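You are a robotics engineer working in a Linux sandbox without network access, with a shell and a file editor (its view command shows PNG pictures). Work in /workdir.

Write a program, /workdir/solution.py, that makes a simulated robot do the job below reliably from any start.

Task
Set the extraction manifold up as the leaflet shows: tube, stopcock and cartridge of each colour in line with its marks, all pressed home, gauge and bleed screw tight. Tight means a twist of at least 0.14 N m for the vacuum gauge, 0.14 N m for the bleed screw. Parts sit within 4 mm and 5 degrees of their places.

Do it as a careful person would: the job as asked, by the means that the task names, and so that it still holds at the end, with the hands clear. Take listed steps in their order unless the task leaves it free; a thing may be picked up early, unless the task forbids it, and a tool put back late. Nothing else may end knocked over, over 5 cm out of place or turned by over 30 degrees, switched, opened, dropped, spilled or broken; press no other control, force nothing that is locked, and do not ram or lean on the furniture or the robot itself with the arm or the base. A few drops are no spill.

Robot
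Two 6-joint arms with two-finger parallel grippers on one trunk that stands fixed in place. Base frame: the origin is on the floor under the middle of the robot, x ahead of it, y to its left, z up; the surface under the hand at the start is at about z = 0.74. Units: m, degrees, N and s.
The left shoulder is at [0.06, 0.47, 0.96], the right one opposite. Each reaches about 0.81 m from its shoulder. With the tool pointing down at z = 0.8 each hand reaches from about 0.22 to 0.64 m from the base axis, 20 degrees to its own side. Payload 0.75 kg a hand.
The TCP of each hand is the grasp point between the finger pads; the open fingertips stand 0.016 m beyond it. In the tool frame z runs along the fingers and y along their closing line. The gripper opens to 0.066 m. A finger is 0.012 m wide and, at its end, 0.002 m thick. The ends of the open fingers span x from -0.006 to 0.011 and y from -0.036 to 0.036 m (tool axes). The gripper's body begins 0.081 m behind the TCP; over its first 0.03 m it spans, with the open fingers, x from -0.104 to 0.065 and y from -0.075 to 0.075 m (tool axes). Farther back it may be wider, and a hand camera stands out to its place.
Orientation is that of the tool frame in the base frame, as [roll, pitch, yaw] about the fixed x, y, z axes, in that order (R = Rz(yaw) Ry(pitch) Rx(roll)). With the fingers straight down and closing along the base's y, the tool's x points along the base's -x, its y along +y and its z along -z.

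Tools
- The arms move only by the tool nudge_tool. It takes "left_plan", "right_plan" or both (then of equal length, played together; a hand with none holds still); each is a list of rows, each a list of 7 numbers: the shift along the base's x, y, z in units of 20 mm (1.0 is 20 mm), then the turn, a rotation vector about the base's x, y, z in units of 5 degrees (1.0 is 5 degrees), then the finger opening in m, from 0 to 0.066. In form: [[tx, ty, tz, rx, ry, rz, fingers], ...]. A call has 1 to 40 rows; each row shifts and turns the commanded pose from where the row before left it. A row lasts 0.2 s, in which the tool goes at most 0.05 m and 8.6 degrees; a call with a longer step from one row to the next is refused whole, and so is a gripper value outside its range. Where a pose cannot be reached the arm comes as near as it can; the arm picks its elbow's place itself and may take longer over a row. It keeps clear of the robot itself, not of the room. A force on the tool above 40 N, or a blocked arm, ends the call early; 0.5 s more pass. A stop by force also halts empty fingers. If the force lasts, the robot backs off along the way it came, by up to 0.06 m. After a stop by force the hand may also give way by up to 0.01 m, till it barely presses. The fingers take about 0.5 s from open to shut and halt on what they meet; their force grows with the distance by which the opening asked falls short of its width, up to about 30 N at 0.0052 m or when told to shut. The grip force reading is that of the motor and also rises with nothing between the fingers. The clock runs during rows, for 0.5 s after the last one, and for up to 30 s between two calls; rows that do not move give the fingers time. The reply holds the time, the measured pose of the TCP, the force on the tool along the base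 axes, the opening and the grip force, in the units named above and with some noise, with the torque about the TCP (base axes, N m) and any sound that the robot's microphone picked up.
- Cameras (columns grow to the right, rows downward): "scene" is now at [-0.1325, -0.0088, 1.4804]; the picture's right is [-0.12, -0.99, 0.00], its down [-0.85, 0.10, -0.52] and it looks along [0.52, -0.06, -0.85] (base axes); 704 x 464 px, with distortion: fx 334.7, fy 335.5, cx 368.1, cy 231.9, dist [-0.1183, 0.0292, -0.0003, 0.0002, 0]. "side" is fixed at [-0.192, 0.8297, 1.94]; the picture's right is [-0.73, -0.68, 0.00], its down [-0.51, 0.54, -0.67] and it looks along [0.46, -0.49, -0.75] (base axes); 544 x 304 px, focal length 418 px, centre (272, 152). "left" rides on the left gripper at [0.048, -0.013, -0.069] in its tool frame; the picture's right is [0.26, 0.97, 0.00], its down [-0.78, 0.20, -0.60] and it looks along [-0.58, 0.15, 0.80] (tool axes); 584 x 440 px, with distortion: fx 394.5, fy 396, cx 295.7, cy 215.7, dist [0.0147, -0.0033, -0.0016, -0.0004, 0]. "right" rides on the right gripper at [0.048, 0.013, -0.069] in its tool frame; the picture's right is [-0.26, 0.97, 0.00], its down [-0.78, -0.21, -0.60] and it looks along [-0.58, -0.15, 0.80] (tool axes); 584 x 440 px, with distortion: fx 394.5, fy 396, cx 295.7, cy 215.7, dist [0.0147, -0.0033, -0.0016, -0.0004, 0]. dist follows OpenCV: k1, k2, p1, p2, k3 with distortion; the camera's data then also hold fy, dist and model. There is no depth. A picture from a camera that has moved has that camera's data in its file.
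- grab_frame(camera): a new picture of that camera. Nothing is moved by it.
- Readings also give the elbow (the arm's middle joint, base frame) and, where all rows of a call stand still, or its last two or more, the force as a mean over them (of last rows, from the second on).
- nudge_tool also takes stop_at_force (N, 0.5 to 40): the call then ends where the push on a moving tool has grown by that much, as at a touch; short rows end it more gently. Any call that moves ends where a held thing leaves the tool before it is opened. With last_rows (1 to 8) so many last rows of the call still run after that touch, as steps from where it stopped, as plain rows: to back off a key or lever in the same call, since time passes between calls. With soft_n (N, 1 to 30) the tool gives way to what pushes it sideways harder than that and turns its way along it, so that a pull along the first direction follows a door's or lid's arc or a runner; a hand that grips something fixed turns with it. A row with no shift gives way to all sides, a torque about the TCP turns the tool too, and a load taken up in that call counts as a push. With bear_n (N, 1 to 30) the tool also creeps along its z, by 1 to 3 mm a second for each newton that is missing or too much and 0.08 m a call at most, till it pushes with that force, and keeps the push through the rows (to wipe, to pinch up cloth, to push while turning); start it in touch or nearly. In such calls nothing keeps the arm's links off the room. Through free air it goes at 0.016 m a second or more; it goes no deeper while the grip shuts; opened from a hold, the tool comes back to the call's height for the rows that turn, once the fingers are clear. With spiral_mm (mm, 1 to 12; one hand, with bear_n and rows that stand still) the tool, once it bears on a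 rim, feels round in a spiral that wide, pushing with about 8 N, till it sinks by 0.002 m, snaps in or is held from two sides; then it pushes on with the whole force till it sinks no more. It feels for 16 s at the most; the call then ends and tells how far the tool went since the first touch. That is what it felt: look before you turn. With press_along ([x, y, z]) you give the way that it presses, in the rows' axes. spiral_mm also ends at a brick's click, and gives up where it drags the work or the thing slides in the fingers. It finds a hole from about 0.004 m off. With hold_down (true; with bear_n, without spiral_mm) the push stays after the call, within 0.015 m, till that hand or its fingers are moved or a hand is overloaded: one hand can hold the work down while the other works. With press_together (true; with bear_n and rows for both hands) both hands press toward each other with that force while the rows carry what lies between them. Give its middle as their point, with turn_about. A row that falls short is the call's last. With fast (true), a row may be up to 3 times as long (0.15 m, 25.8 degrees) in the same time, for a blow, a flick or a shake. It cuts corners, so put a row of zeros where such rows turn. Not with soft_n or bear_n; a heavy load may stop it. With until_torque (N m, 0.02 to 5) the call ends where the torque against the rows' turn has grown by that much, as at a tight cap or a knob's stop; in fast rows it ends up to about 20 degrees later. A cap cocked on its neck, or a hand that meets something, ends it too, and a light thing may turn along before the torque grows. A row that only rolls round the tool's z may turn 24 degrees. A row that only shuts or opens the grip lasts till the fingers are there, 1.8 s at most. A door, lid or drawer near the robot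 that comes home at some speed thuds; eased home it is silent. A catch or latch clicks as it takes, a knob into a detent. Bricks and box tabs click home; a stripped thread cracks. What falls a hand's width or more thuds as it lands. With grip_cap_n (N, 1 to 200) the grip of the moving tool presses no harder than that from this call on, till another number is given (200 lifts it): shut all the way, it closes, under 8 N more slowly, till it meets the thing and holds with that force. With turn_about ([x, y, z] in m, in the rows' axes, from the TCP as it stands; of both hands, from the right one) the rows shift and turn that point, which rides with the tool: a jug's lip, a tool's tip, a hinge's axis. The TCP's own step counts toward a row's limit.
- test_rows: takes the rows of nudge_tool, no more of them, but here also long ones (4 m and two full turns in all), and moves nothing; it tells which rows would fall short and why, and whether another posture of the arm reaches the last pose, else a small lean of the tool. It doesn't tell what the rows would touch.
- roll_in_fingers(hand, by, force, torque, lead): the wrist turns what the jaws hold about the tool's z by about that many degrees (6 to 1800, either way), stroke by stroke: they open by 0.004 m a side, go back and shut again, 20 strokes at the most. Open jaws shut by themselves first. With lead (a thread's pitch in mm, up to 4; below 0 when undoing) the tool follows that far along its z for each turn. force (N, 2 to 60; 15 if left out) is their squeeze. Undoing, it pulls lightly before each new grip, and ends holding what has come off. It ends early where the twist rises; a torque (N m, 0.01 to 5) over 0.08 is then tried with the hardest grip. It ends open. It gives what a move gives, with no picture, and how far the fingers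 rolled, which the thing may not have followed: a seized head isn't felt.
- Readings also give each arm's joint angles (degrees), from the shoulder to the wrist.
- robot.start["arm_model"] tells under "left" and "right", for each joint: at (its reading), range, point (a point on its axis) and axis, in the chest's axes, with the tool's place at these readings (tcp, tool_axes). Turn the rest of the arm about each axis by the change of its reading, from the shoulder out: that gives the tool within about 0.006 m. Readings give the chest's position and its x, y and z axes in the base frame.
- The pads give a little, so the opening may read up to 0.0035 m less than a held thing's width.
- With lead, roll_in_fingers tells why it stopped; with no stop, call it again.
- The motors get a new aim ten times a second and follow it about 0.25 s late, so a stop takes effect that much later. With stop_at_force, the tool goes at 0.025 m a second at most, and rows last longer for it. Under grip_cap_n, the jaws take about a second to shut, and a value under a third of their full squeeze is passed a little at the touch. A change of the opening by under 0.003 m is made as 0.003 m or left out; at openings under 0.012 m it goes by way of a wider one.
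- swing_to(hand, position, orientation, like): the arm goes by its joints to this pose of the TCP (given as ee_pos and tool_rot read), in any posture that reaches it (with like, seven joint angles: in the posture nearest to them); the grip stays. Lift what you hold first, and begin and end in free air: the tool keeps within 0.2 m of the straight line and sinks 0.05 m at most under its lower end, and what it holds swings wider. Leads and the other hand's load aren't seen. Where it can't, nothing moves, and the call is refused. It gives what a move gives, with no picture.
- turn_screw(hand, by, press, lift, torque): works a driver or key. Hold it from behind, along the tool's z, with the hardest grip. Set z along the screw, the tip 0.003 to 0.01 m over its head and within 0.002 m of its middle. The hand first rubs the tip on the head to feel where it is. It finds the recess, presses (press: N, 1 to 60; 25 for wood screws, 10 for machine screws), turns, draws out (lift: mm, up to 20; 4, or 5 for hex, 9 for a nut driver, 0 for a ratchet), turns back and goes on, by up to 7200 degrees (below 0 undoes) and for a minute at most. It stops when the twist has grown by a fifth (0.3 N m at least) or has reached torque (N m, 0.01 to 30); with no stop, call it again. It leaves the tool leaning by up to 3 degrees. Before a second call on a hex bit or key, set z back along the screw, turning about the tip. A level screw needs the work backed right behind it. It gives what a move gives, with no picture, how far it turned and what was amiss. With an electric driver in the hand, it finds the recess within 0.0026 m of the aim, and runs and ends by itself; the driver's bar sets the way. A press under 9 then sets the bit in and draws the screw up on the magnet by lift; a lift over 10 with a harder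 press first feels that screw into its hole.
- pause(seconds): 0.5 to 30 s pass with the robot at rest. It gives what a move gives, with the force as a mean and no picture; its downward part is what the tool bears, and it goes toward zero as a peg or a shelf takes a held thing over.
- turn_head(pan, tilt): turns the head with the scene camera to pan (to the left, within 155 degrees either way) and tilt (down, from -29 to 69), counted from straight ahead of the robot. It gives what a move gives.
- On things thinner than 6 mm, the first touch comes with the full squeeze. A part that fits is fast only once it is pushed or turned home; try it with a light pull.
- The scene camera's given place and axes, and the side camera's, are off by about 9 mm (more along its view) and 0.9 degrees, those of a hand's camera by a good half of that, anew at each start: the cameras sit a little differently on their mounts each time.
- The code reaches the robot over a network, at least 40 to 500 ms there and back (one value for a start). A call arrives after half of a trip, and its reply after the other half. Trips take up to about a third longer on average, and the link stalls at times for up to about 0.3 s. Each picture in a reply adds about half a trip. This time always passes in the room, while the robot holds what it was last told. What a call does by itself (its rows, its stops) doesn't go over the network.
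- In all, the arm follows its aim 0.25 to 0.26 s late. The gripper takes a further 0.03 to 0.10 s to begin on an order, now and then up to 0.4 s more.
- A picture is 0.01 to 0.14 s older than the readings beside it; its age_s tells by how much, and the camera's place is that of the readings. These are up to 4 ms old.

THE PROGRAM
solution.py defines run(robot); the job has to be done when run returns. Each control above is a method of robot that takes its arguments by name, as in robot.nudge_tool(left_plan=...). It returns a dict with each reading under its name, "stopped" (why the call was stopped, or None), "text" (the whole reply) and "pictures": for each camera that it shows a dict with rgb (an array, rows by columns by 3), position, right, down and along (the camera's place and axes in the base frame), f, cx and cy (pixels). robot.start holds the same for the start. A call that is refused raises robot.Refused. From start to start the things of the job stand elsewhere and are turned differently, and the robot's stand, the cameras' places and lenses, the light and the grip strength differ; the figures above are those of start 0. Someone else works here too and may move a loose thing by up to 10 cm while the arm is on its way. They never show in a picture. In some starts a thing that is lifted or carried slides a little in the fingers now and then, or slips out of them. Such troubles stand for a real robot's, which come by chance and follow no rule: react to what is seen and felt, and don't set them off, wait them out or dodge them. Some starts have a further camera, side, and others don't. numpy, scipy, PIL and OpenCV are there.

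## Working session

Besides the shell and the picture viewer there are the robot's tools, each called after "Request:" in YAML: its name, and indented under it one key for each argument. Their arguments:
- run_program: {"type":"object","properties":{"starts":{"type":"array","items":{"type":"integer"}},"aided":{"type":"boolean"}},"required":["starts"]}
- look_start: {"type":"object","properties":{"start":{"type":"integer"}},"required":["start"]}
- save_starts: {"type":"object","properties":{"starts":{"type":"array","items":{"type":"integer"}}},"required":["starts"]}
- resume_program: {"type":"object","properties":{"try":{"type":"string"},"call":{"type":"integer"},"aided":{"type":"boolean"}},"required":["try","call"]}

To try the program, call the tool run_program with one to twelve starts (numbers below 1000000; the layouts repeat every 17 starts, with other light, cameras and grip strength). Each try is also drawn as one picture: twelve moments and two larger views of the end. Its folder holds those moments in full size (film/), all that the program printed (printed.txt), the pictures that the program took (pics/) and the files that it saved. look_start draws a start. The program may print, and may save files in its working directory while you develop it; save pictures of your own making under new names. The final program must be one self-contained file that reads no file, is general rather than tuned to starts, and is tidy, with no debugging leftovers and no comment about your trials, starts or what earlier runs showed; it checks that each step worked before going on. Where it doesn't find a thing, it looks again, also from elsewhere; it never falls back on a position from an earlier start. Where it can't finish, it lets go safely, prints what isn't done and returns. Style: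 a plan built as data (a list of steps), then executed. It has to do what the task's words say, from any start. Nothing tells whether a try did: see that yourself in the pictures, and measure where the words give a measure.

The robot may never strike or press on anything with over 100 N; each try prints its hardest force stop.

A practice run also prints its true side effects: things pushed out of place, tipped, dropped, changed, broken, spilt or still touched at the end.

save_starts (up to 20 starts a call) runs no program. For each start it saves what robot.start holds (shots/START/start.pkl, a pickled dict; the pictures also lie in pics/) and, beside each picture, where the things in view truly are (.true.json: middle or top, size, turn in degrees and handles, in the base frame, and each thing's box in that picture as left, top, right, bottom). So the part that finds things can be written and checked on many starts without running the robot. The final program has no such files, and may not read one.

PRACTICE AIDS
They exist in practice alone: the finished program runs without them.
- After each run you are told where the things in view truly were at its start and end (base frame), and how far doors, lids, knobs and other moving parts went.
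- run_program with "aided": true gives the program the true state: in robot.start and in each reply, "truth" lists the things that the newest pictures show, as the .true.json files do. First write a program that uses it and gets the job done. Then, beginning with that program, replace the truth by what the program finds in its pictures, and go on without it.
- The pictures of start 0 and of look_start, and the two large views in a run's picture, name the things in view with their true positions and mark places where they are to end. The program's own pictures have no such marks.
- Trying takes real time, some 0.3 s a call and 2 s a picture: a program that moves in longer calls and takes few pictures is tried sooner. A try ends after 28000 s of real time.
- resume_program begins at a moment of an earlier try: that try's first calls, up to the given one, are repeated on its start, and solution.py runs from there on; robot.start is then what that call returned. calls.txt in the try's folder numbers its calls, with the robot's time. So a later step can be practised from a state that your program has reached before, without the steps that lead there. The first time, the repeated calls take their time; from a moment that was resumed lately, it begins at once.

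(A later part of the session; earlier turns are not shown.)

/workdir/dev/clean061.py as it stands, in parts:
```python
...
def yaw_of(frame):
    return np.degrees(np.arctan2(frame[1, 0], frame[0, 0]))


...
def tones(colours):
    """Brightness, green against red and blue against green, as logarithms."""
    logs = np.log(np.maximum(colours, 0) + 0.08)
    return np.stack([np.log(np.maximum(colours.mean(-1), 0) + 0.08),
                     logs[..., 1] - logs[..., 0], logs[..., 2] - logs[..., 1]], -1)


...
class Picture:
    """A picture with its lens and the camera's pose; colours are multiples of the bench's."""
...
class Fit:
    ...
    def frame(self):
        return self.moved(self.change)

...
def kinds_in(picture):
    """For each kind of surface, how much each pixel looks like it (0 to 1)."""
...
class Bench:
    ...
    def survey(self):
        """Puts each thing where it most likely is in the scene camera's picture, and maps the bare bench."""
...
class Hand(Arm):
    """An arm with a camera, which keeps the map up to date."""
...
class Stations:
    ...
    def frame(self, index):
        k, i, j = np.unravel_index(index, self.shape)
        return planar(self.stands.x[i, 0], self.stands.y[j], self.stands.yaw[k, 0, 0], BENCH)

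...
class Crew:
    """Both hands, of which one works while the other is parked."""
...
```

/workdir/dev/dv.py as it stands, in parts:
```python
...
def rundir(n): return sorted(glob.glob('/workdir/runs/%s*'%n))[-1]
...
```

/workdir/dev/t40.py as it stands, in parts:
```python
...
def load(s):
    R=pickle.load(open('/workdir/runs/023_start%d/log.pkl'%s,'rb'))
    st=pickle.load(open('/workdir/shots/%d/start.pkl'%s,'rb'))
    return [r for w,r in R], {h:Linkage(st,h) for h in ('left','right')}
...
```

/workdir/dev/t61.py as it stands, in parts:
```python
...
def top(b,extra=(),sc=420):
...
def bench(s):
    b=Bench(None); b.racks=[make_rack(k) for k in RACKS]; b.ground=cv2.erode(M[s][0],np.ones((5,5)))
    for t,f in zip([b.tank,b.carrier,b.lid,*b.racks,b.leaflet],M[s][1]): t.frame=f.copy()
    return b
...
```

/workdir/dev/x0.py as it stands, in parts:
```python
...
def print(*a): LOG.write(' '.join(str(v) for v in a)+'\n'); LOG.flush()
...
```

View /workdir/runs/061_start136/film.png

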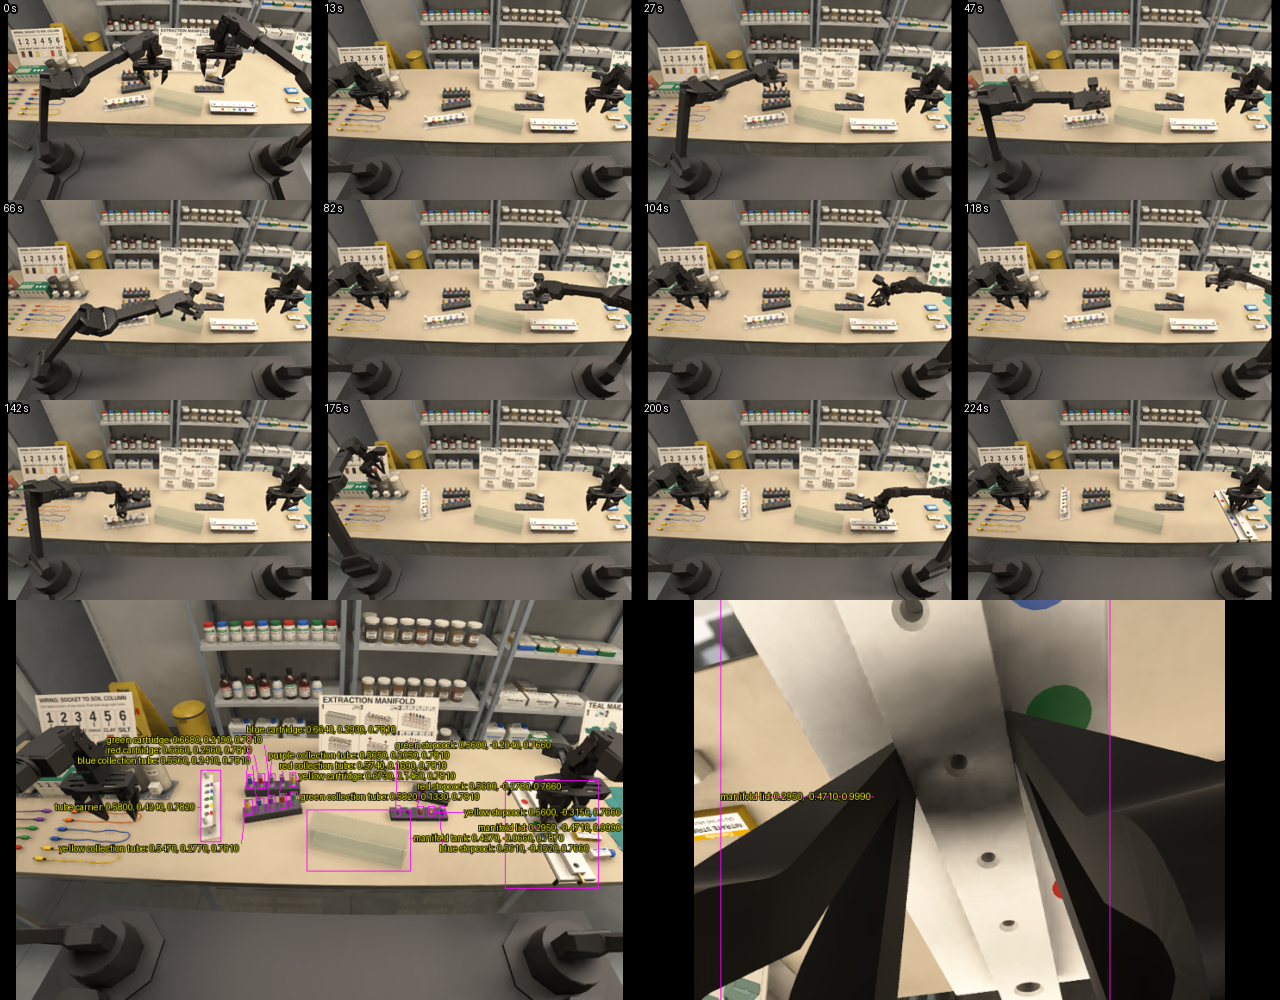

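```bash
cd /workdir/dev; sed -n 1,57p p6_bench.py; sed -n 80,139p p6_bench.py; ls ../runs/061_start139/pics | grep png | sed 's/.png//' | tail -135 | head -85 | tr '\n' ' '
```

```text
# ----------------------------------------------------------------------------------------------
# The map of the bench
# ----------------------------------------------------------------------------------------------

MAP_CENTRE, MAP_REACH, MAP_CELL = np.array([0.5, 0.0]), np.array([0.4, 0.75]), 5 * MM


def silhouette(picture, thing, grow):
    """The pixels that a thing may cover."""
    pixels = picture.project(apply(thing.frame, thing.model.corners)).clip(-2000, 2000)
    mask = np.zeros(picture.colours.shape[:2], np.uint8)
    cv2.fillConvexPoly(mask, cv2.convexHull(np.rint(pixels).astype(np.int32)), 1)
    return cv2.dilate(mask, np.ones((2 * grow + 1, 2 * grow + 1))) > 0


class Bench:
    """Where the things stand, and on which cells of the map there is ground for them."""

    def __init__(self, robot):
        self.robot = robot
        self.tank, self.carrier, self.lid, self.leaflet = make_tank(), make_carrier(), make_lid(), make_leaflet()
        self.racks, self.ground = [], None
        self.stray, self.last_seen = None, None

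    @property
    def things(self):
        """All that is not in a hand."""
        things = [self.tank, self.carrier, self.lid, *self.racks, self.leaflet]
        return [t for t in things + [self.stray] * bool(self.stray and self.stray.holds) if t.frame is not None]

    def lose(self, thing, part, place):
        """Takes a thing, or else a part of it, off the map: it lies anyhow, near the place."""
        if part:
            thing.holds.pop(part, None)
            thing = make_stray(part)
        thing.frame, self.stray, self.last_seen = None, thing, place

    def take_in(self, frame):
        """Puts the stray on the map. It stays a stray if it is a small part that is not in a hole of its own,
        or if it lies on its side."""
        stray, sunk = self.stray, BENCH - lowest(self.stray.model, frame)
        stray.frame, self.last_seen = lift(sunk * (sunk > (-5 if stray.holds else -9) * MM)) @ frame, frame[:3, 3]
        if stray.holds:
            for thing, seat in self.holes():
                off = inverse(thing.frame @ seat) @ frame
                if np.linalg.norm(off[:3, 3]) < 8 * MM and lean_of(off) < 10:
                    part, = stray.holds
                    thing.holds[part], self.stray = seat_of(part, seat @ planar(0, 0, yaw_of(off))), None
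            return
        self.stray = stray if lean_of(frame) > 55 else None
        if lean_of(frame) < 3 and frame[2, 3] < BENCH + 0.012:
            inside = stray is self.carrier and np.linalg.norm((frame - self.tank.frame)[:2, 3]) < 0.02
            stray.frame = planar(*frame[:2, 3], yaw_of(frame), BENCH + inside * STACKING["carrier"])
            if inside:
                self.tank.frame = planar(*frame[:2, 3], yaw_of(frame), BENCH)
                self.tank.carry(stray)


    def well_inside(self, places):
        """Whether places are on the bench and some way from its edge."""
        cells = np.rint((places[..., :2] - MAP_CENTRE + MAP_REACH) / MAP_CELL).astype(int)
        cells = cells.clip(0, np.array(self.ground.shape) - 1)
        return cv2.erode(self.ground, np.ones((5, 5)), borderValue=0)[cells[..., 0], cells[..., 1]] > 0

    def open_places(self):
        """Places on the bench with room all round for a small part and a hand."""
        for place in product(np.arange(0.26, 0.6, 0.05), np.arange(-0.6, 0.61, 0.06), [BENCH]):
            ring = apply(pose(place), list(product((-0.05, 0, 0.05), (-0.05, 0, 0.05), [0.025])))
            if self.well_inside(ring).all() and self.gaps(ring, 0.02).min() > 0.015:
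                yield np.array(place)

    def picture(self):
        return Picture(self.robot.grab_frame(camera="scene")["pictures"]["scene"])

    def survey(self):
        """Puts each thing where it most likely is in the scene camera's picture, and maps the bare bench."""
        picture, self.racks = self.picture(), [make_rack(kind) for kind in RACKS]
        kinds = kinds_in(picture)
        bare = kinds["bench"].copy()
        for group in ([self.lid], [self.tank], [self.carrier], list(self.racks), [self.leaflet]):
            while group:
                found = [(*self._search(picture, kinds, thing), thing) for thing in group]
                score, frame, thing = max(found, key=lambda entry: entry[0])
                group.remove(thing)
                thing.frame = frame
                if score >= 0.3 and thing is not self.leaflet:
                    bare[silhouette(picture, thing, 3)] = 1
                    for image in kinds.values():
                        image[silhouette(picture, thing, 0)] = 0
        xs, ys = [np.arange(c - r, c + r, MAP_CELL) for c, r in zip(MAP_CENTRE, MAP_REACH)]
        pixels = picture.project(np.stack(np.meshgrid(xs, ys, [BENCH], indexing="ij"), -1)[:, :, 0])
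        ground = ((picture.sample(pixels, bare) > 0.5) & picture.shows(pixels)).astype(np.uint8)
        self.ground = cv2.erode(cv2.medianBlur(ground, 3), np.ones((5, 5)))

    def locate(self, thing):
        """Looks round the place of a thing with the scene camera, and follows it on the map if it has moved."""
        picture = self.picture()
        kinds = kinds_in(picture)
        for other in self.things:
            if other not in thing.stack + [self.leaflet, self.tank]:
                for image in kinds.values():
                    image[silhouette(picture, other, 0)] = 0
        score, frame = search_bench(picture, kinds, thing.probes, thing.frame[:2, 3], (0.14, 0.14),
                                    yaw_of(thing.frame) + np.arange(-40, 41, 2), 3 * MM, 1, thing.frame[2, 3])[0]
        log('LOCATE', thing.name, score, fmt(frame))  #D
        shifts = apply(frame, thing.outline()) - apply(thing.frame, thing.outline())
        if score > 0.3 and np.linalg.norm(shifts, axis=1).max() > 0.025:
            thing.move_to(frame)

    def _search(self, picture, kinds, thing):
        if thing is self.leaflet:
            yaws = np.arange(-120, -59, 3)
            return search_bench(picture, kinds, thing.probes, (0.8, 0), (0.2, 0.4), yaws, 6 * MM, 1)[0]
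        yaws = np.arange(0, 360, 4) if thing in (self.lid, self.carrier) else np.arange(-180, 0, 4)
        _, frame = search_bench(picture, kinds, thing.probes, (0.48, 0), (0.3, 0.58), yaws, 4 * MM, 1)[0]
        return search_bench(picture, kinds, thing.probes, frame[:2, 3], (0.01, 0.01),
                            yaw_of(frame) + np.arange(-5, 6), 1.5 * MM, 1)[0]
406_right 409_right 413_right 418_right 421_right 423_right 428_right 433_right 440_right 445_right 450_right 457_right 463_right 468_right 473_right 479_right 485_right 491_right 497_right 508_right 511_right 513_right 515_right 518_right 520_right 522_right 524_right 526_right 528_right 530_right 532_right 537_right 540_right 542_right 544_right 548_right 550_right 552_right 554_right 556_right 561_right 564_right 566_right 568_right 571_right 573_right 575_right 577_right 579_right 581_right 583_right 588_right 591_right 594_right 598_right 601_right 603_right 605_right 607_right 609_right 611_right 616_right 619_right 621_right 623_right 626_right 628_right 630_right 632_right 634_right 636_right 638_right 640_right 642_right 647_right 652_right 656_right 660_right 665_left 667_left 669_left 672_left 674_left 676_left 678_left 
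```

```bash
cd /workdir/dev; cat > t123.py <<'E'
from t61 import *
Hand.calibrate=lambda s,d:None
def crew_for(run):
    d=rundir(run); f=sorted(x for x in glob.glob(d+'/pics/*_scene.png') if '/000_' not in x)[0]
    data=json.load(open(f[:-4]+'.json')); data['rgb']=np.array(Image.open(f).convert('RGB'))
    class Rb:
        start=pickle.load(open('/workdir/shots/0/start.pkl','rb'))
        def grab_frame(camera): return {'pictures':{'scene':data}}
    crew=Crew(Rb); crew.bench.survey(); return crew,data
if __name__=='__main__':
    crew,data=crew_for(sys.argv[1]); b=crew.bench
    for t in b.things: print(t.name,t.frame[:2,3].round(3),round(yaw_of(t.frame)))
    im=top(b,sc=600); k=kinds_in(Picture(data))['bench']
    raw=data['rgb'][...,::-1]; km=cv2.cvtColor((k*255).astype('uint8'),cv2.COLOR_GRAY2BGR)
    low=cv2.resize(np.hstack([raw,km]),(900,round(900*raw.shape[0]/2/raw.shape[1])))
    cv2.imwrite('/tmp/a.png',np.vstack([im,low]))
E
python t123.py 061_start136; cat p8_racks.py | sed -n 1,105p
```

```text
tank [ 0.709 -0.544] -65
carrier [0.445 0.24 ] -80
lid [ 0.406 -0.388] -90
tube rack [0.572 0.198] -77
cartridge rack [0.677 0.21 ] -88
stopcock rack [ 0.562 -0.28 ] -91
screw rack [ 0.652 -0.338] -107
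leaflet [ 0.83  -0.156] -93
# ----------------------------------------------------------------------------------------------
# The survey: what the racks hold, and how far the arms are off their readings
# ----------------------------------------------------------------------------------------------

ARM_DOUBT = np.r_[np.radians([0.8, 0.3, 0.3, 3.0, 2.0, 2.5]), np.array([4, 4, 3]) * MM]
# How far the scene camera's map may be off as a whole, and each thing on it (x, y, yaw).
MAP_DOUBT, PLACE_DOUBT = np.array([14 * MM, 12 * MM, 0.7]), np.array([7 * MM, 7 * MM, 2.5])
# From where a rack is looked at, one try after the other: swing, tilt, distance, and how far it is searched for.
RACK_VIEWS = ((0, 25, 0.25, 0.03), (0, 20, 0.27, 0.04), (20, 15, 0.27, 0.04), (-20, 30, 0.25, 0.06))
Sighting = namedtuple("Sighting", "hand readings thing in_tool")


def shown(picture, kinds, frame, points, kind):
    """For each row of points of a thing (mm), how much of it looks like a kind of surface."""
    pixels = picture.project(apply(frame, np.array(points) * MM))
    return (picture.sample(pixels, kinds[kind]) * picture.shows(pixels)).mean(1)


def read_rack(picture, kinds, others, kind, rough, reach):
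    """Takes the rack for one of this kind; returns how well that holds, the rack and its fit."""
    rack = make_rack(kind)
    frame = search_bench(picture, kinds, rack.probes, rough[:2, 3], (reach, reach),
                         yaw_of(rough) + np.arange(-10, 11, 2), 2 * MM, 1)[0][1]
    slots, certainty = (np.arange(5) - 2) * RACK_PITCH, 1.0
    for _ in range(2):
        if kind != "screw":
            band = [[(x + dx, 0, RACKS[kind][3] + BANDS[kind] + dz) for dx in (-3, 0, 3) for dz in (-5, -2, 2, 5)]
                    for x in slots]
            evidence = np.array([shown(picture, kinds, frame, band, colour) for colour in COLOURS]).T
            order = linear_sum_assignment(-evidence)[1]
            rack, certainty = make_rack(kind, [COLOURS[k] for k in order]), evidence[range(5), order].min()
        fit = Fit(picture, rack.model, others, frame, **ROUGH_LOOK)
        frame = fit.frame
    if kind == "stopcock":
        handles = [[(x, -13, z) for z in (20, 23, 26)] for x in slots]
        certainty = min(certainty, shown(picture, kinds, frame, handles, "vivid").mean())
    return sound(fit) * (certainty > 0.3) * fit.support, rack, fit


class Survey:
    """Finds the errors of both arms and the places of things that best fit all sightings of those things."""

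    def __init__(self, bench, hands):
        self.bench, self.hands, self.sightings, self.kinds = bench, hands, [], set(RACKS)
        self.rough = {thing: thing.frame for thing in bench.things}

    def read(self, hand, rack):
        """Learns from close by what a rack holds."""
        place, middle = rack.frame[:3, 3], UP * 0.6 * rack.model.corners[:, 2].max()
        facing = hand.bearing(place) + wrap(2 * (yaw_of(rack.frame) + 90 - hand.bearing(place))) / 2
        guesses = [(kind, angle) for kind in self.kinds for angle in (0, 180)[:1 + (kind in ("stopcock", "screw"))]]
        for swing, tilt, distance, reach in RACK_VIEWS:
            hand.travel(hand.view(place + middle, facing + swing, tilt, distance), within=10 * MM)
            picture = hand.picture()
            kinds, others = kinds_in(picture), hand.scene(rack.model)
            (score, read, fit), kind, angle = max(
                ((read_rack(picture, kinds, others, kind, rack.frame @ planar(0, 0, angle), reach), kind, angle)
                 for kind, angle in guesses), key=lambda found: (found[0][0], found[0][2].support))
            log('READ', rack.name, kind, '%.2f' % score, fmt(inverse(rack.frame @ planar(0, 0, angle)) @ fit.frame))  #D
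            if score > 0.72:
                self.kinds.remove(kind)
                read.frame = rack.frame @ planar(0, 0, angle)
                self.rough[read] = self.rough.pop(rack) @ planar(0, 0, angle)
                self.bench.racks[self.bench.racks.index(rack)] = read
                return self.record(hand, read, fit.frame)
            place = fit.frame[:3, 3] if fit.support > 0.6 else rack.frame[:3, 3]
        raise Trouble(f"the {rack.name} cannot be made out")

    def record(self, hand, thing, seen):
        if np.linalg.norm((seen - thing.frame)[:2, 3]) > (35 if self.sightings else 60) * MM:
            self.sightings = [sighting for sighting in self.sightings if sighting.thing is not thing]
            self.rough[thing] = planar(*seen[:2, 3], yaw_of(seen), BENCH) @ inverse(thing.frame) @ self.rough[thing]
        self.sightings.append(Sighting(hand, hand.joints - hand.offsets, thing, inverse(hand.tool) @ seen))
        best = least_squares(self._misfit, np.zeros(21 + 3 * len(self.rough)), loss="soft_l1", f_scale=3)
        errors, frames = self._unpack(best.x)
        for other, error in errors.items():
            other.correct(error[:6], error[6:])
        for other, frame in frames.items():
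            other.frame = frame
        log('CAL', hand.side, thing.name, np.degrees(hand.offsets).round(2), (hand.shift * 1e3).round(1), 'map', best.x[18:21].round(1), 'own', best.x[21:].reshape(-1, 3)[list(frames).index(thing)].round(1), 'res', best.fun[-6:].round(1), 'rms %.2f' % best.fun[len(best.x):].std())  #D

    def _unpack(self, unknowns):
        whole, changes = planar(*unknowns[18:21] * MAP_DOUBT), unknowns[21:].reshape(-1, 3) * PLACE_DOUBT
        return (dict(zip(self.hands, unknowns[:18].reshape(2, 9) * ARM_DOUBT)),
                {thing: whole @ frame @ planar(*change) for (thing, frame), change in zip(self.rough.items(), changes)})

    def _misfit(self, unknowns):
        errors, frames = self._unpack(unknowns)
        misfits = [unknowns]
        for hand, readings, thing, in_tool in self.sightings:
            tool = pose(errors[hand][6:] - hand.shift) @ hand.linkage.tool(readings + errors[hand][:6])
            off = inverse(frames[thing]) @ tool @ in_tool
            misfits += [off[:3, 3] / MM, 3 * np.degrees(turn_vector(off[:3, :3]))]
        return np.concatenate(misfits)

    def circle(self, hand, thing):
        """Sights one thing from several sides."""
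        for swing, tilt in ((-80, 20), (-35, 0), (35, 35), (80, 15)):
            place = thing.frame[:3, 3] + UP * 0.04
            view = hand.view(place, hand.bearing(place) + swing, tilt, 0.24)
            if np.isfinite(hand.strain(view)) and hand.clearance([view], hand_points(WIDEST)) > 0.04:
                hand.travel(view, within=15 * MM)
                fit = hand.find(hand.picture(), thing, manner=ROUGH_LOOK)
                if fit and fit.support > 0.6:
                    self.record(hand, thing, fit.frame)
```

View /tmp/a.png

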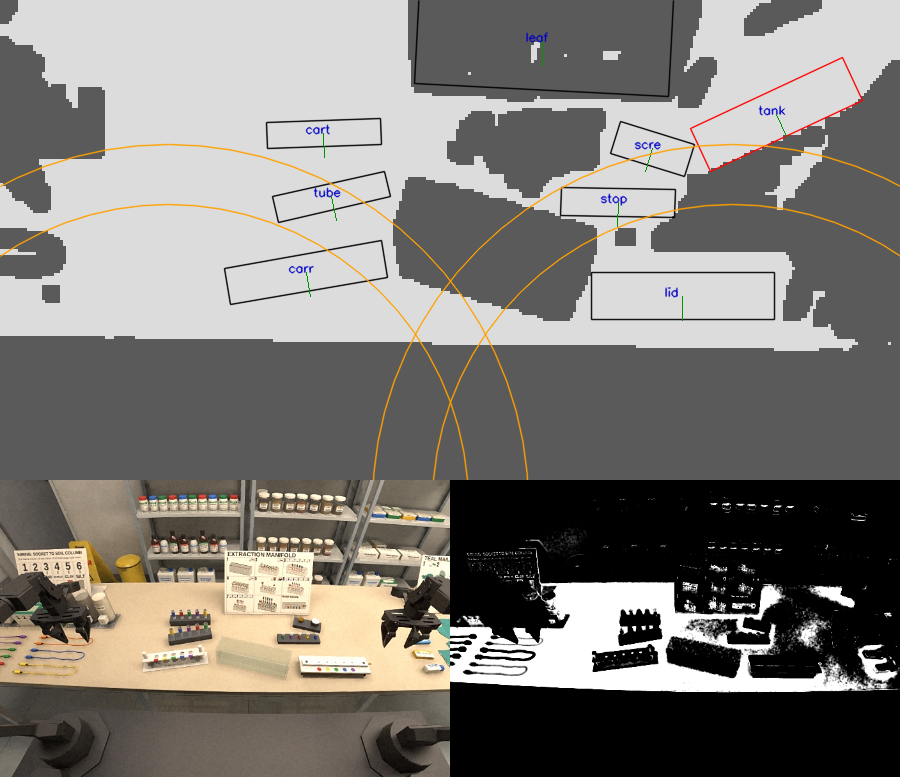

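```bash
cd /workdir/dev; sed -n 1,100p p3_vision.py; sed -n 236,310p p3_vision.py; sed -n 121,140p p4_things.py
```

```text
# ----------------------------------------------------------------------------------------------
# Pictures, and fitting models to them
# ----------------------------------------------------------------------------------------------

def tones(colours):
    """Brightness, green against red and blue against green, as logarithms."""
    logs = np.log(np.maximum(colours, 0) + 0.08)
    return np.stack([np.log(np.maximum(colours.mean(-1), 0) + 0.08),
                     logs[..., 1] - logs[..., 0], logs[..., 2] - logs[..., 1]], -1)


def hues(shades):
    """How far tones lie toward each of the five colours, as cosines, and how far they are from grey."""
    casts, pure = [t[..., 1:] - tones(np.array(LOOKS["white"][:3]))[1:] / 2
                   for t in (shades, tones(np.array([LOOKS[name][:3] for name in COLOURS])))]
    return unit(casts) @ unit(pure).T, np.linalg.norm(casts, axis=-1)


def bench_colour(pixels):
    """The commonest warm, bright colour among the pixels."""
    pixels = pixels.reshape(-1, 3)
    level = pixels.mean(1)
    pixels = pixels[(level > 0.55 * np.percentile(level, 90)) & (pixels.max(1) < 252)] + 1
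    casts = np.log(pixels[:, 1:] / pixels[:, :2])
    counts, reds, blues = np.histogram2d(*casts.T, bins=100, range=[(-0.6, 0.4)] * 2)
    counts = cv2.GaussianBlur(counts, (0, 0), 1.2)
    peaks = np.argwhere((counts == cv2.dilate(counts, np.ones((5, 5)))) & (counts > 0.25 * counts.max()))
    red, blue = peaks[np.argmin(peaks.sum(1))]
    near = np.hypot(casts[:, 0] - reds[red] - 0.005, casts[:, 1] - blues[blue] - 0.005) < 0.03
    return np.median(pixels[near], 0)


class Picture:
    """A picture with its lens and the camera's pose; colours are multiples of the bench's."""

    def __init__(self, data, frame=None, bench=None):
        axes = np.column_stack([data["right"], data["down"], data["along"]])
        self.frame = pose(data["position"], Rotation.from_matrix(axes).as_matrix()) if frame is None else frame
        self.focal = np.array([data["f"], data.get("fy", data["f"])])
        self.centre = np.array([data["cx"], data["cy"]])
        self.distortion = np.array(data.get("dist", np.zeros(5)), float)
        rgb = np.asarray(data["rgb"], np.float32)
        self.size = np.array(rgb.shape[1::-1])
        small = cv2.blur(rgb, (3, 3))[::3, ::3].reshape(-1, 3)
        self.bench = bench_colour(small) if bench is None else bench
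        ratios = small / self.bench
        bare = (np.abs(tones(ratios)[:, 1:]).max(1) < 0.035) & (ratios.mean(1) > 0.5)
        level = np.median(ratios[bare]) if bare.mean() > 0.04 else np.percentile(ratios.mean(1), 90) / 1.1
        self.colours = (rgb / (self.bench * level)).astype(np.float32)

    @property
    def eye(self):
        return self.frame[:3, 3]

    def project(self, points):
        """Pixels of points; those behind or far beside the camera land far outside the picture."""
        seen = (points - self.eye) @ self.frame[:3, :3]
        depth = np.maximum(seen[..., 2], 1e-6)
        x, y = np.clip(seen[..., 0] / depth, -9, 9), np.clip(seen[..., 1] / depth, -9, 9)
        k1, k2, p1, p2, k3 = self.distortion
        square = np.minimum(x * x + y * y, 2.5)
        radial = 1 + square * (k1 + square * (k2 + square * k3))
        bent = np.stack([x * radial + 2 * p1 * x * y + p2 * (square + 2 * x * x),
                         y * radial + 2 * p2 * x * y + p1 * (square + 2 * y * y)], -1)
        return bent * self.focal + self.centre - 0.5

    def rays(self, pixels):
        lens = np.array([[self.focal[0], 0, self.centre[0]], [0, self.focal[1], self.centre[1]], [0, 0, 1]])
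        flat = cv2.undistortPoints(np.asarray(pixels, float).reshape(-1, 1, 2) + 0.5, lens, self.distortion)
        return unit(np.column_stack([flat[:, 0], np.ones(len(flat))])) @ self.frame[:3, :3].T

    def shows(self, pixels, margin=0):
        return ((pixels > margin) & (pixels < self.size - 1 - margin)).all(-1)

    def sample(self, pixels, image=None):
        pixels = pixels.astype(np.float32)
        return cv2.remap(self.colours if image is None else image, pixels[..., 0], pixels[..., 1],
                         cv2.INTER_LINEAR, borderMode=cv2.BORDER_REPLICATE)


class Matches:
    """The edges of a model that should show in a picture, and where they are found in it."""

    def __init__(self, picture, model, frame, others, search):
        self.picture = picture
        points, tangents, trust, glass = model.edges(apply(inverse(frame), picture.eye))
        placed = apply(frame, points)
        pixels = picture.project(placed)
        along = picture.project(placed + tangents @ frame[:3, :3].T * MM) - pixels
        scale = np.linalg.norm(along, axis=1)
        stride = np.ceil(4.0 / (scale * EDGE_SPACING / MM + 1e-6)).clip(1, 99).astype(int)
        index = np.flatnonzero(picture.shows(pixels, 5) & (np.arange(len(points)) % stride == 0))
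        self.count = 0
        if len(index):
            index, sides = self._showing(index, placed, pixels, unit(along), glass, [(model, frame)] + others)
            self.count = len(index)
        self.index, self.points, self.trust = index, points[index], trust[index]
        self.normals = unit(along[index]) @ np.array([[0.0, 1.0], [-1.0, 0.0]])
        self.pixels = pixels[index]
        self.shifts = self.steps = np.zeros((0, 2 * search + 1))

def miscoloured(picture, model, frame, others):
    """Whether most of a model's marks show another colour than their own."""
    marks = apply(frame, model.marks)
    marks = marks[picture.shows(picture.project(marks), 5)]
    if not len(marks):
        return False
    (seen, vivid), (due, in_sight) = [hues(tones(colours)) for colours in (
        picture.sample(picture.project(marks)[None], cv2.blur(picture.colours, (3, 3)))[0],
        trace([(model, frame)] + others, picture.eye, unit(marks - picture.eye)))]
    same = (seen.argmax(1) == due.argmax(1))[(vivid > 0.25) & (in_sight > 0.3)]
    return (~same).sum() > same.sum()


def ramp(values, start, end):
    return np.clip((values - start) / (end - start), 0, 1)


def kinds_in(picture):
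    """For each kind of surface, how much each pixel looks like it (0 to 1)."""
    shades = tones(cv2.GaussianBlur(picture.colours, (0, 0), 0.7))
    level, green, blue = np.exp(shades[..., 0]) - 0.08, shades[..., 1], shades[..., 2]
    toward, cast = hues(shades)
    vivid = ramp(cast, 0.15, 0.45) * ramp(level, 0.16, 0.26)
    kinds = {name: vivid * ramp(toward[..., index], 0.72, 0.9) for index, name in enumerate(COLOURS)}
    kinds["vivid"] = np.max([kinds[name] for name in COLOURS], 0)
    kinds["dark"] = ramp(level, 0.7, 0.5) * (1 - vivid)
    kinds["white"] = ramp(blue, 0.04, 0.09) * ramp(level, 0.75, 0.95) * (1 - vivid)
    kinds["tinted"] = ramp(green, 0.012, 0.04) * ramp(level, 0.6, 0.75) * ramp(blue - green, 0.04, 0.01) * (1 - vivid)
    kinds["bench"] = ramp(green, 0.04, 0.02) * ramp(blue, 0.08, 0.04) * ramp(level, 0.55, 0.7) * (1 - vivid)
    return {name: image.astype(np.float32) for name, image in kinds.items()}


def search_bench(picture, kinds, probes, centre, reach, yaws, cell, wanted=3, base=BENCH):
    """The likeliest poses, with scores, of a thing that stands within reach = (x, y) of the centre.

    Probes are (x, y, z in mm, kind of surface, weight) in the thing's own axes.
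    """
    margin = int(np.ceil(max(np.hypot(p[0], p[1]) for p in probes) * MM / cell)) + 1
    counts = [int(r / cell) for r in reach]
    xs, ys = [c + np.arange(-n - margin, n + margin + 1) * cell for c, n in zip(centre, counts)]
    grid = np.stack(np.meshgrid(xs, ys, indexing="ij"), -1)
    layers = {}
    for height in {p[2] for p in probes}:
        pixels = picture.project(np.dstack([grid, np.full(grid.shape[:2], base + height * MM)]))
        for kind in {p[3] for p in probes if p[2] == height}:
            layers[height, kind] = picture.sample(pixels, kinds[kind]) * picture.shows(pixels)
    scores = np.zeros((len(yaws), 2 * counts[0] + 1, 2 * counts[1] + 1), np.float32)
    offsets = np.array([p[:3] for p in probes]) * MM
    for score, yaw in zip(scores, yaws):
        for (i, j, _), probe in zip(np.rint(apply(planar(0, 0, yaw), offsets) / cell).astype(int) + margin, probes):
            score += probe[4] * layers[probe[2], probe[3]][i:i + score.shape[0], j:j + score.shape[1]]
    scores /= sum(p[4] for p in probes if p[4] > 0)
    best = scores.max(0)
    found = []
    for _ in range(wanted):
        i, j = np.unravel_index(best.argmax(), best.shape)
        found.append((best[i, j], planar(xs[i + margin], ys[j + margin], yaws[scores[:, i, j].argmax()], base)))
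        cv2.circle(best, (int(j), int(i)), int(0.025 / cell), -9, -1)
    return found


def fingers(opening):
    """Both fingers in the tool's axes."""
    solids = []
    for side in (1, -1):
        inner = opening / MM / 2 - 0.1
        tip = [(x, side * (inner + y), 16) for x in (-1.5, 8.5) for y in (0, 1.7)]
        knee = [(x, side * (inner + y), -29) for x in (-17.6, 17.6) for y in (4.45, 21.3)]
        root = [(x, side * (inner + y), z) for x, z in ((-19, -29), (19, -27), (30, -37), (30, -60), (-28, -60))
                for y in (4, 26)]
        solids += [Hull(tip + knee, "finger"), Hull(root, "finger", 0)]
    return Model(solids)


def make_tank():
    """Each glass surface tints what lies behind it, so the tank is made of thin sheets."""
    def sheet(level):
        return level - 0.05, level

    solids = [box(279.4, 77.4, (-2, TANK_RIM), "glass edges"), box(268.4, 66, (7, TANK_RIM), "glass edges"),
              box(268.4, 66, sheet(7), "glass", 0)]
    for side in (1, -1):
        for x, y, bottom in ((139.7, 38.7, -2), (134.2, 33, 7)):
            solids += [box(2 * x, sheet(side * y), (bottom, TANK_RIM), "glass", 0),
                       box(sheet(side * x), 2 * y, (bottom, TANK_RIM), "glass", 0)]
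        solids += [box(279.4, (side * 33, side * 38.7), sheet(TANK_RIM), "glass", 0),
                   box((side * 134.2, side * 139.7), 66, sheet(TANK_RIM), "glass", 0)]
    probes = grid((-132, -90, -45, 0, 45, 90, 132), (-33, 33), (8, 48, 87), "tinted")
    walls = [box(280, (side * 33, side * 39), (0, TANK_RIM), "glass", 0) for side in (1, -1)]
    walls += [box((side * 134, side * 140), 78, (0, TANK_RIM), "glass", 0) for side in (1, -1)]
    return Thing("tank", (280, 78, TANK_RIM), solids, probes, Model(walls))


def make_carrier():
```

```bash
cd /workdir/dev; cat > t124.py <<'E'
from t123 import *
def scene(run):
    d=rundir(run); f=sorted(x for x in glob.glob(d+'/pics/*_scene.png') if '/000_' not in x)[0]
    data=json.load(open(f[:-4]+'.json')); data['rgb']=np.array(Image.open(f).convert('RGB')); return data
if __name__=='__main__':
    data=scene(sys.argv[1]); p=Picture(data); sh=tones(cv2.GaussianBlur(p.colours,(0,0),1.5)); print(p.bench)
    ys=slice(150,345)
    def cm(a,lo,hi): return cv2.applyColorMap((np.clip((a-lo)/(hi-lo),0,1)*255).astype('uint8'),cv2.COLORMAP_JET)[ys]
    cv2.imwrite('/tmp/a.png',np.vstack([data['rgb'][ys,:,::-1],cm(np.exp(sh[...,0])-.08,.7,1.3),cm(sh[...,1],-.04,.12),cm(sh[...,2],-.04,.12)]))
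    for n,(x,y) in dict(tank=(400,282),tank2=(360,275),glare=(560,250),glare2=(420,235),left=(200,250),front=(400,320),far=(600,270),lid=(530,285)).items():
        print(n,data['rgb'][y-2:y+3,x-2:x+3].mean((0,1)).round(),(np.exp(sh[y,x,0])-.08).round(2),sh[y,x,1:].round(3))
E
python t124.py 061_start136; grep -n "kinds_in\|\"tinted\"\|\"bench\"\]" p*.py | cut -c1-160
```

```text
[234.556 201.667 159.111]
tank [189. 177. 142.] 0.86 [0.076 0.014]
tank2 [186. 174. 137.] 0.84 [0.076 0.   ]
glare [253. 223. 176.] 1.09 [0.021 0.   ]
glare2 [253. 226. 178.] 1.1 [0.037 0.001]
left [237. 206. 162.] 1.01 [ 0.01 -0.  ]
front [239. 208. 164.] 1.02 [ 0.01  -0.002]
far [254. 230. 183.] 1.12 [0.048 0.009]
lid [254. 255. 250.] 1.3 [0.141 0.208]
p3_vision.py:254:def kinds_in(picture):
p3_vision.py:264:    kinds["tinted"] = ramp(green, 0.012, 0.04) * ramp(level, 0.6, 0.75) * ramp(blue - green, 0.04, 0.01) * (1 - vivid)
p3_vision.py:265:    kinds["bench"] = ramp(green, 0.04, 0.02) * ramp(blue, 0.08, 0.04) * ramp(level, 0.55, 0.7) * (1 - vivid)
p4_things.py:134:    probes = grid((-132, -90, -45, 0, 45, 90, 132), (-33, 33), (8, 48, 87), "tinted")
p6_bench.py:100:        kinds = kinds_in(picture)
p6_bench.py:101:        bare = kinds["bench"].copy()
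p6_bench.py:120:        kinds = kinds_in(picture)
p7_hand.py:117:            guesses = search_bench(picture, kinds_in(picture), thing.probes, thing.frame[:2, 3], (0.12, 0.12),
p8_racks.py:55:            kinds, others = kinds_in(picture), hand.scene(rack.model)
```

View /tmp/a.png

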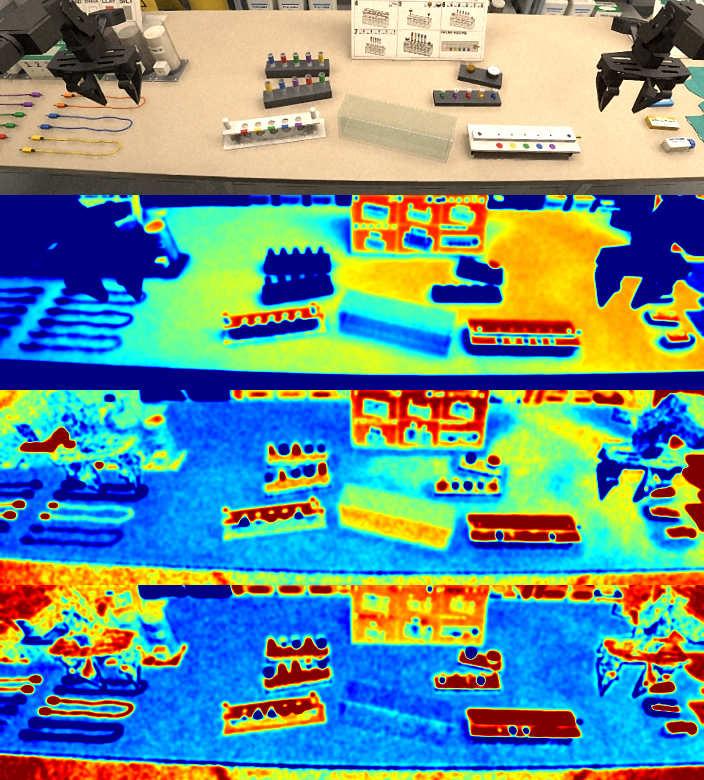

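```bash
cd /workdir/dev; python - <<'E'
import cv2,numpy as np
out=[]
for n in (626,632,634,636,638,640,642,647,652,656,660,588):
    im=cv2.imread('/workdir/runs/061_start139/pics/%d_right.png'%n)[::-1,::-1]
    c=np.ascontiguousarray(cv2.resize(im[150:420,150:420],None,fx=1.15,fy=1.15,interpolation=cv2.INTER_CUBIC)); cv2.putText(c,str(n),(4,18),0,.6,(0,255,255),2); out.append(c)
cv2.imwrite('/tmp/a.png',np.vstack([np.hstack(out[i:i+4]) for i in (0,4,8)]))
E
python - <<'E'
# which call took each picture
import glob,re,os
d='/workdir/runs/061_start139'
calls=[l.split() for l in open(d+'/calls.txt')]; g=[c for c in calls if c[-1]=='grab_frame']
fs=sorted([f for f in os.listdir(d+'/pics') if f.endswith('png') and not f.startswith('000')],key=lambda f:int(f.split('_')[0]))
print(len(g),len(fs)); print([(f[:3],c[0]) for f,c in zip(fs,g) if 610<int(f.split('_')[0])<665])
E
sed -n 95,228p p5_arm.py
```

```text
266 266
[('611', '558'), ('616', '563'), ('619', '566'), ('621', '568'), ('623', '570'), ('626', '573'), ('628', '575'), ('630', '577'), ('632', '579'), ('634', '581'), ('636', '583'), ('638', '585'), ('640', '587'), ('642', '589'), ('647', '593'), ('652', '598'), ('656', '602'), ('660', '606')]
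    given place by a shift. A Kalman filter follows the sag and the play of the joints, and the error in
    what it takes the standing command to be."""

    def __init__(self, robot, side):
        self.robot, self.side = robot, side
        self.linkage = Linkage(robot.start, side)
        self.offsets, self.shift, self.snapped = np.zeros(6), np.zeros(3), False
        self.drags = []
        self.note(robot.start)
        self.opening, self.sag, self.play = WIDEST, SAG, PLAY
        self.doubt = np.diag(np.r_[SAG_DOUBT, 0.3 * PLAY, np.zeros(6)] ** 2)
        self.forget_aim()

    def note(self, reply):
        rotation = Rotation.from_euler("xyz", reply[self.side + "_tool_rot"], degrees=True).as_matrix()
        self.joints = self.linkage.joints(pose(reply[self.side + "_ee_pos"] + self.shift, rotation)) + self.offsets
        self.tool = self.linkage.tool(self.joints)
        self.width, self.reply = reply[self.side + "_grip_width"], reply
        self.listen(reply)
        return reply

    def listen(self, reply):
        self.snapped = self.snapped or "snap" in reply.get("text", "")

    def correct(self, offsets, shift):
        self.sag = self.sag - (offsets - self.offsets)
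        self.linkage.shoulder = self.linkage.shoulder + shift - self.shift
        self.aim = pose(shift - self.shift) @ self.aim
        self.offsets, self.shift = offsets, shift
        self.note(self.reply)

    def forget_aim(self):
        """For when the robot has moved its command by itself."""
        self.aim = self.linkage.tool(self.joints + self.sag)
        self.doubt[12:], self.doubt[:, 12:] = 0, 0
        self.doubt[12:, 12:] = np.diag(AIM_DOUBT ** 2)

    def send(self, aims, **options):
        """Commands one pose after the other; returns why the robot stopped, if it did."""
        rows = []
        for aim in aims:
            shift, swing = aim[:3, 3] - self.aim[:3, 3], turn_vector(aim[:3, :3] @ self.aim[:3, :3].T)
            parts = int(max(np.linalg.norm(shift) / 0.048, np.degrees(np.linalg.norm(swing)) / 8.3)) + 1
            rows += [[*map(float, np.r_[shift / 0.02, np.degrees(swing) / 5] / parts), self.opening]] * parts
            self.aim = aim
        for first in range(0, len(rows), 40):
            reply = self.note(self.robot.nudge_tool(**{self.side + "_plan": rows[first:first + 40]}, **options))
            if reply["stopped"] or "out of reach" in reply["text"]:
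                self.forget_aim()
                return reply["stopped"] or "out of reach"
        return None

    def glide(self, *targets, step=25 * MM, free=True, **options):
        """Goes through the targets on straight lines. In free air the miss at the end is learnt from."""
        path = [self.tool]
        for target in targets:
            path += self.linkage.between(path[-1], target, step)
        began, last, way, aims = self.joints, self.joints, np.zeros(6), []
        for joints in map(self.linkage.joints, path[1:]):
            moving = np.abs(joints - last) > np.radians(0.06)
            way = np.where(moving, np.sign(joints - last), way)
            if not aims:
                aims.append(self.linkage.tool(last + self.sag + 0.8 * way * self.play))
            last = np.where(moving, joints, last)
            aims.append(self.linkage.tool(last + self.sag + way * self.play))
        stopped = self.send(aims + aims[-1:], **options)
        change = min(np.abs(self.joints - began).max() / np.radians(40), 1)
        self.doubt[:12, :12] += np.diag(np.r_[SAG_DOUBT, 0.2 * PLAY] ** 2) * (change ** 2 + 0.003)
        self.drags += [self.support] * free
        if free and not stopped and not self.resting:
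            moved = self.joints - began
            self._learn(np.where(way, way, np.sign(moved) * (np.abs(moved) > np.radians(0.2))))
        return stopped

    @property
    def support(self):
        return self.reply[self.side + "_contact_force"][2]

    @property
    def resting(self):
        """Whether more than the friction of its joints holds the hand up."""
        return self.support > 5 + max(5, np.percentile(self.drags, 80))

    def _learn(self, way):
        """A joint that has just moved stands at one end of its play."""
        known, to_joints = way != 0, np.linalg.inv(self.linkage.jacobian(self.joints))
        slopes = np.hstack([np.eye(6), np.diag(way), -to_joints])[known]
        surprise = (self.linkage.joints(self.aim) - self.joints - self.sag - way * self.play)[known]
        noise = (to_joints * SCATTER ** 2) @ to_joints.T + np.eye(6) * np.radians(0.07) ** 2
        gain = self.doubt @ slopes.T @ np.linalg.inv(slopes @ self.doubt @ slopes.T + noise[np.ix_(known, known)])
        sag, play, shift, swing = np.split(gain @ surprise, [6, 12, 15])
        self.doubt = self.doubt - gain @ slopes @ self.doubt
        self.sag, self.play = self.sag + sag, np.clip(self.play + play, 0.2 * PLAY, 3 * PLAY)
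        self.aim = pose(self.aim[:3, 3] + shift, turn(swing) @ self.aim[:3, :3])

    def miss(self, target, point=(0, 0, 0)):
        """How far a point of the tool is from where the target puts it; height counts half, and a
        degree as a millimetre."""
        swing = np.degrees(np.linalg.norm(turn_vector(target[:3, :3] @ self.tool[:3, :3].T)))
        return max(np.linalg.norm((apply(target, point) - apply(self.tool, point)) * (1, 1, 0.5)), swing * MM)

    def go(self, *targets, within=2 * MM, step=25 * MM, point=(0, 0, 0)):
        """Glides through the targets and corrects until the last one is met."""
        for attempt in range(6):
            if attempt and (self.resting or self.miss(targets[-1], point) < within):
                break
            stopped = self.glide(*(targets[-1:] if attempt else targets), step=step)
            if stopped:
                raise Trouble(f"the {self.side} arm was stopped: {stopped}")

    def grip(self, opening, **options):
        self.opening = float(np.clip(opening, 0, WIDEST))
        self.send([self.aim], **options)

    def flex(self, force):
        """How far the joints give when the tool pushes straight down with a force."""
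        return -force * self.linkage.jacobian(self.joints)[2] / STIFFNESS

    def push(self, tool, force):
        """Moves a little way to a pose and leans down there with a force, the shoulder leading."""
        joints = self.linkage.joints(tool)
        way = np.sign(joints - self.joints) * (np.abs(joints - self.joints) > np.radians(0.1))
        way[1] = 1
        return self.send([self.linkage.tool(joints + self.sag + way * self.play + self.flex(share * force))
                          for share in (0, 0, 0.35, 0.7, 1, 1)])

    def ease(self):
        self.send([self.linkage.tool(self.joints + self.sag - 0.3 * self.play * np.eye(6)[1])] * 2)

    def roll(self, angles, force=0.0, **options):
        """Rolls the wrist clockwise through the angles; returns whether it was stopped, and the twist it feels."""
        joints = self.linkage.joints(self.aim) + self.flex(force)
        stopped = self.send([self.linkage.tool(joints + np.eye(6)[5] * np.radians(a)) for a in angles], **options)
        return stopped, -np.dot(self.reply[self.side + "_torque"], self.tool[:3, 2])
```

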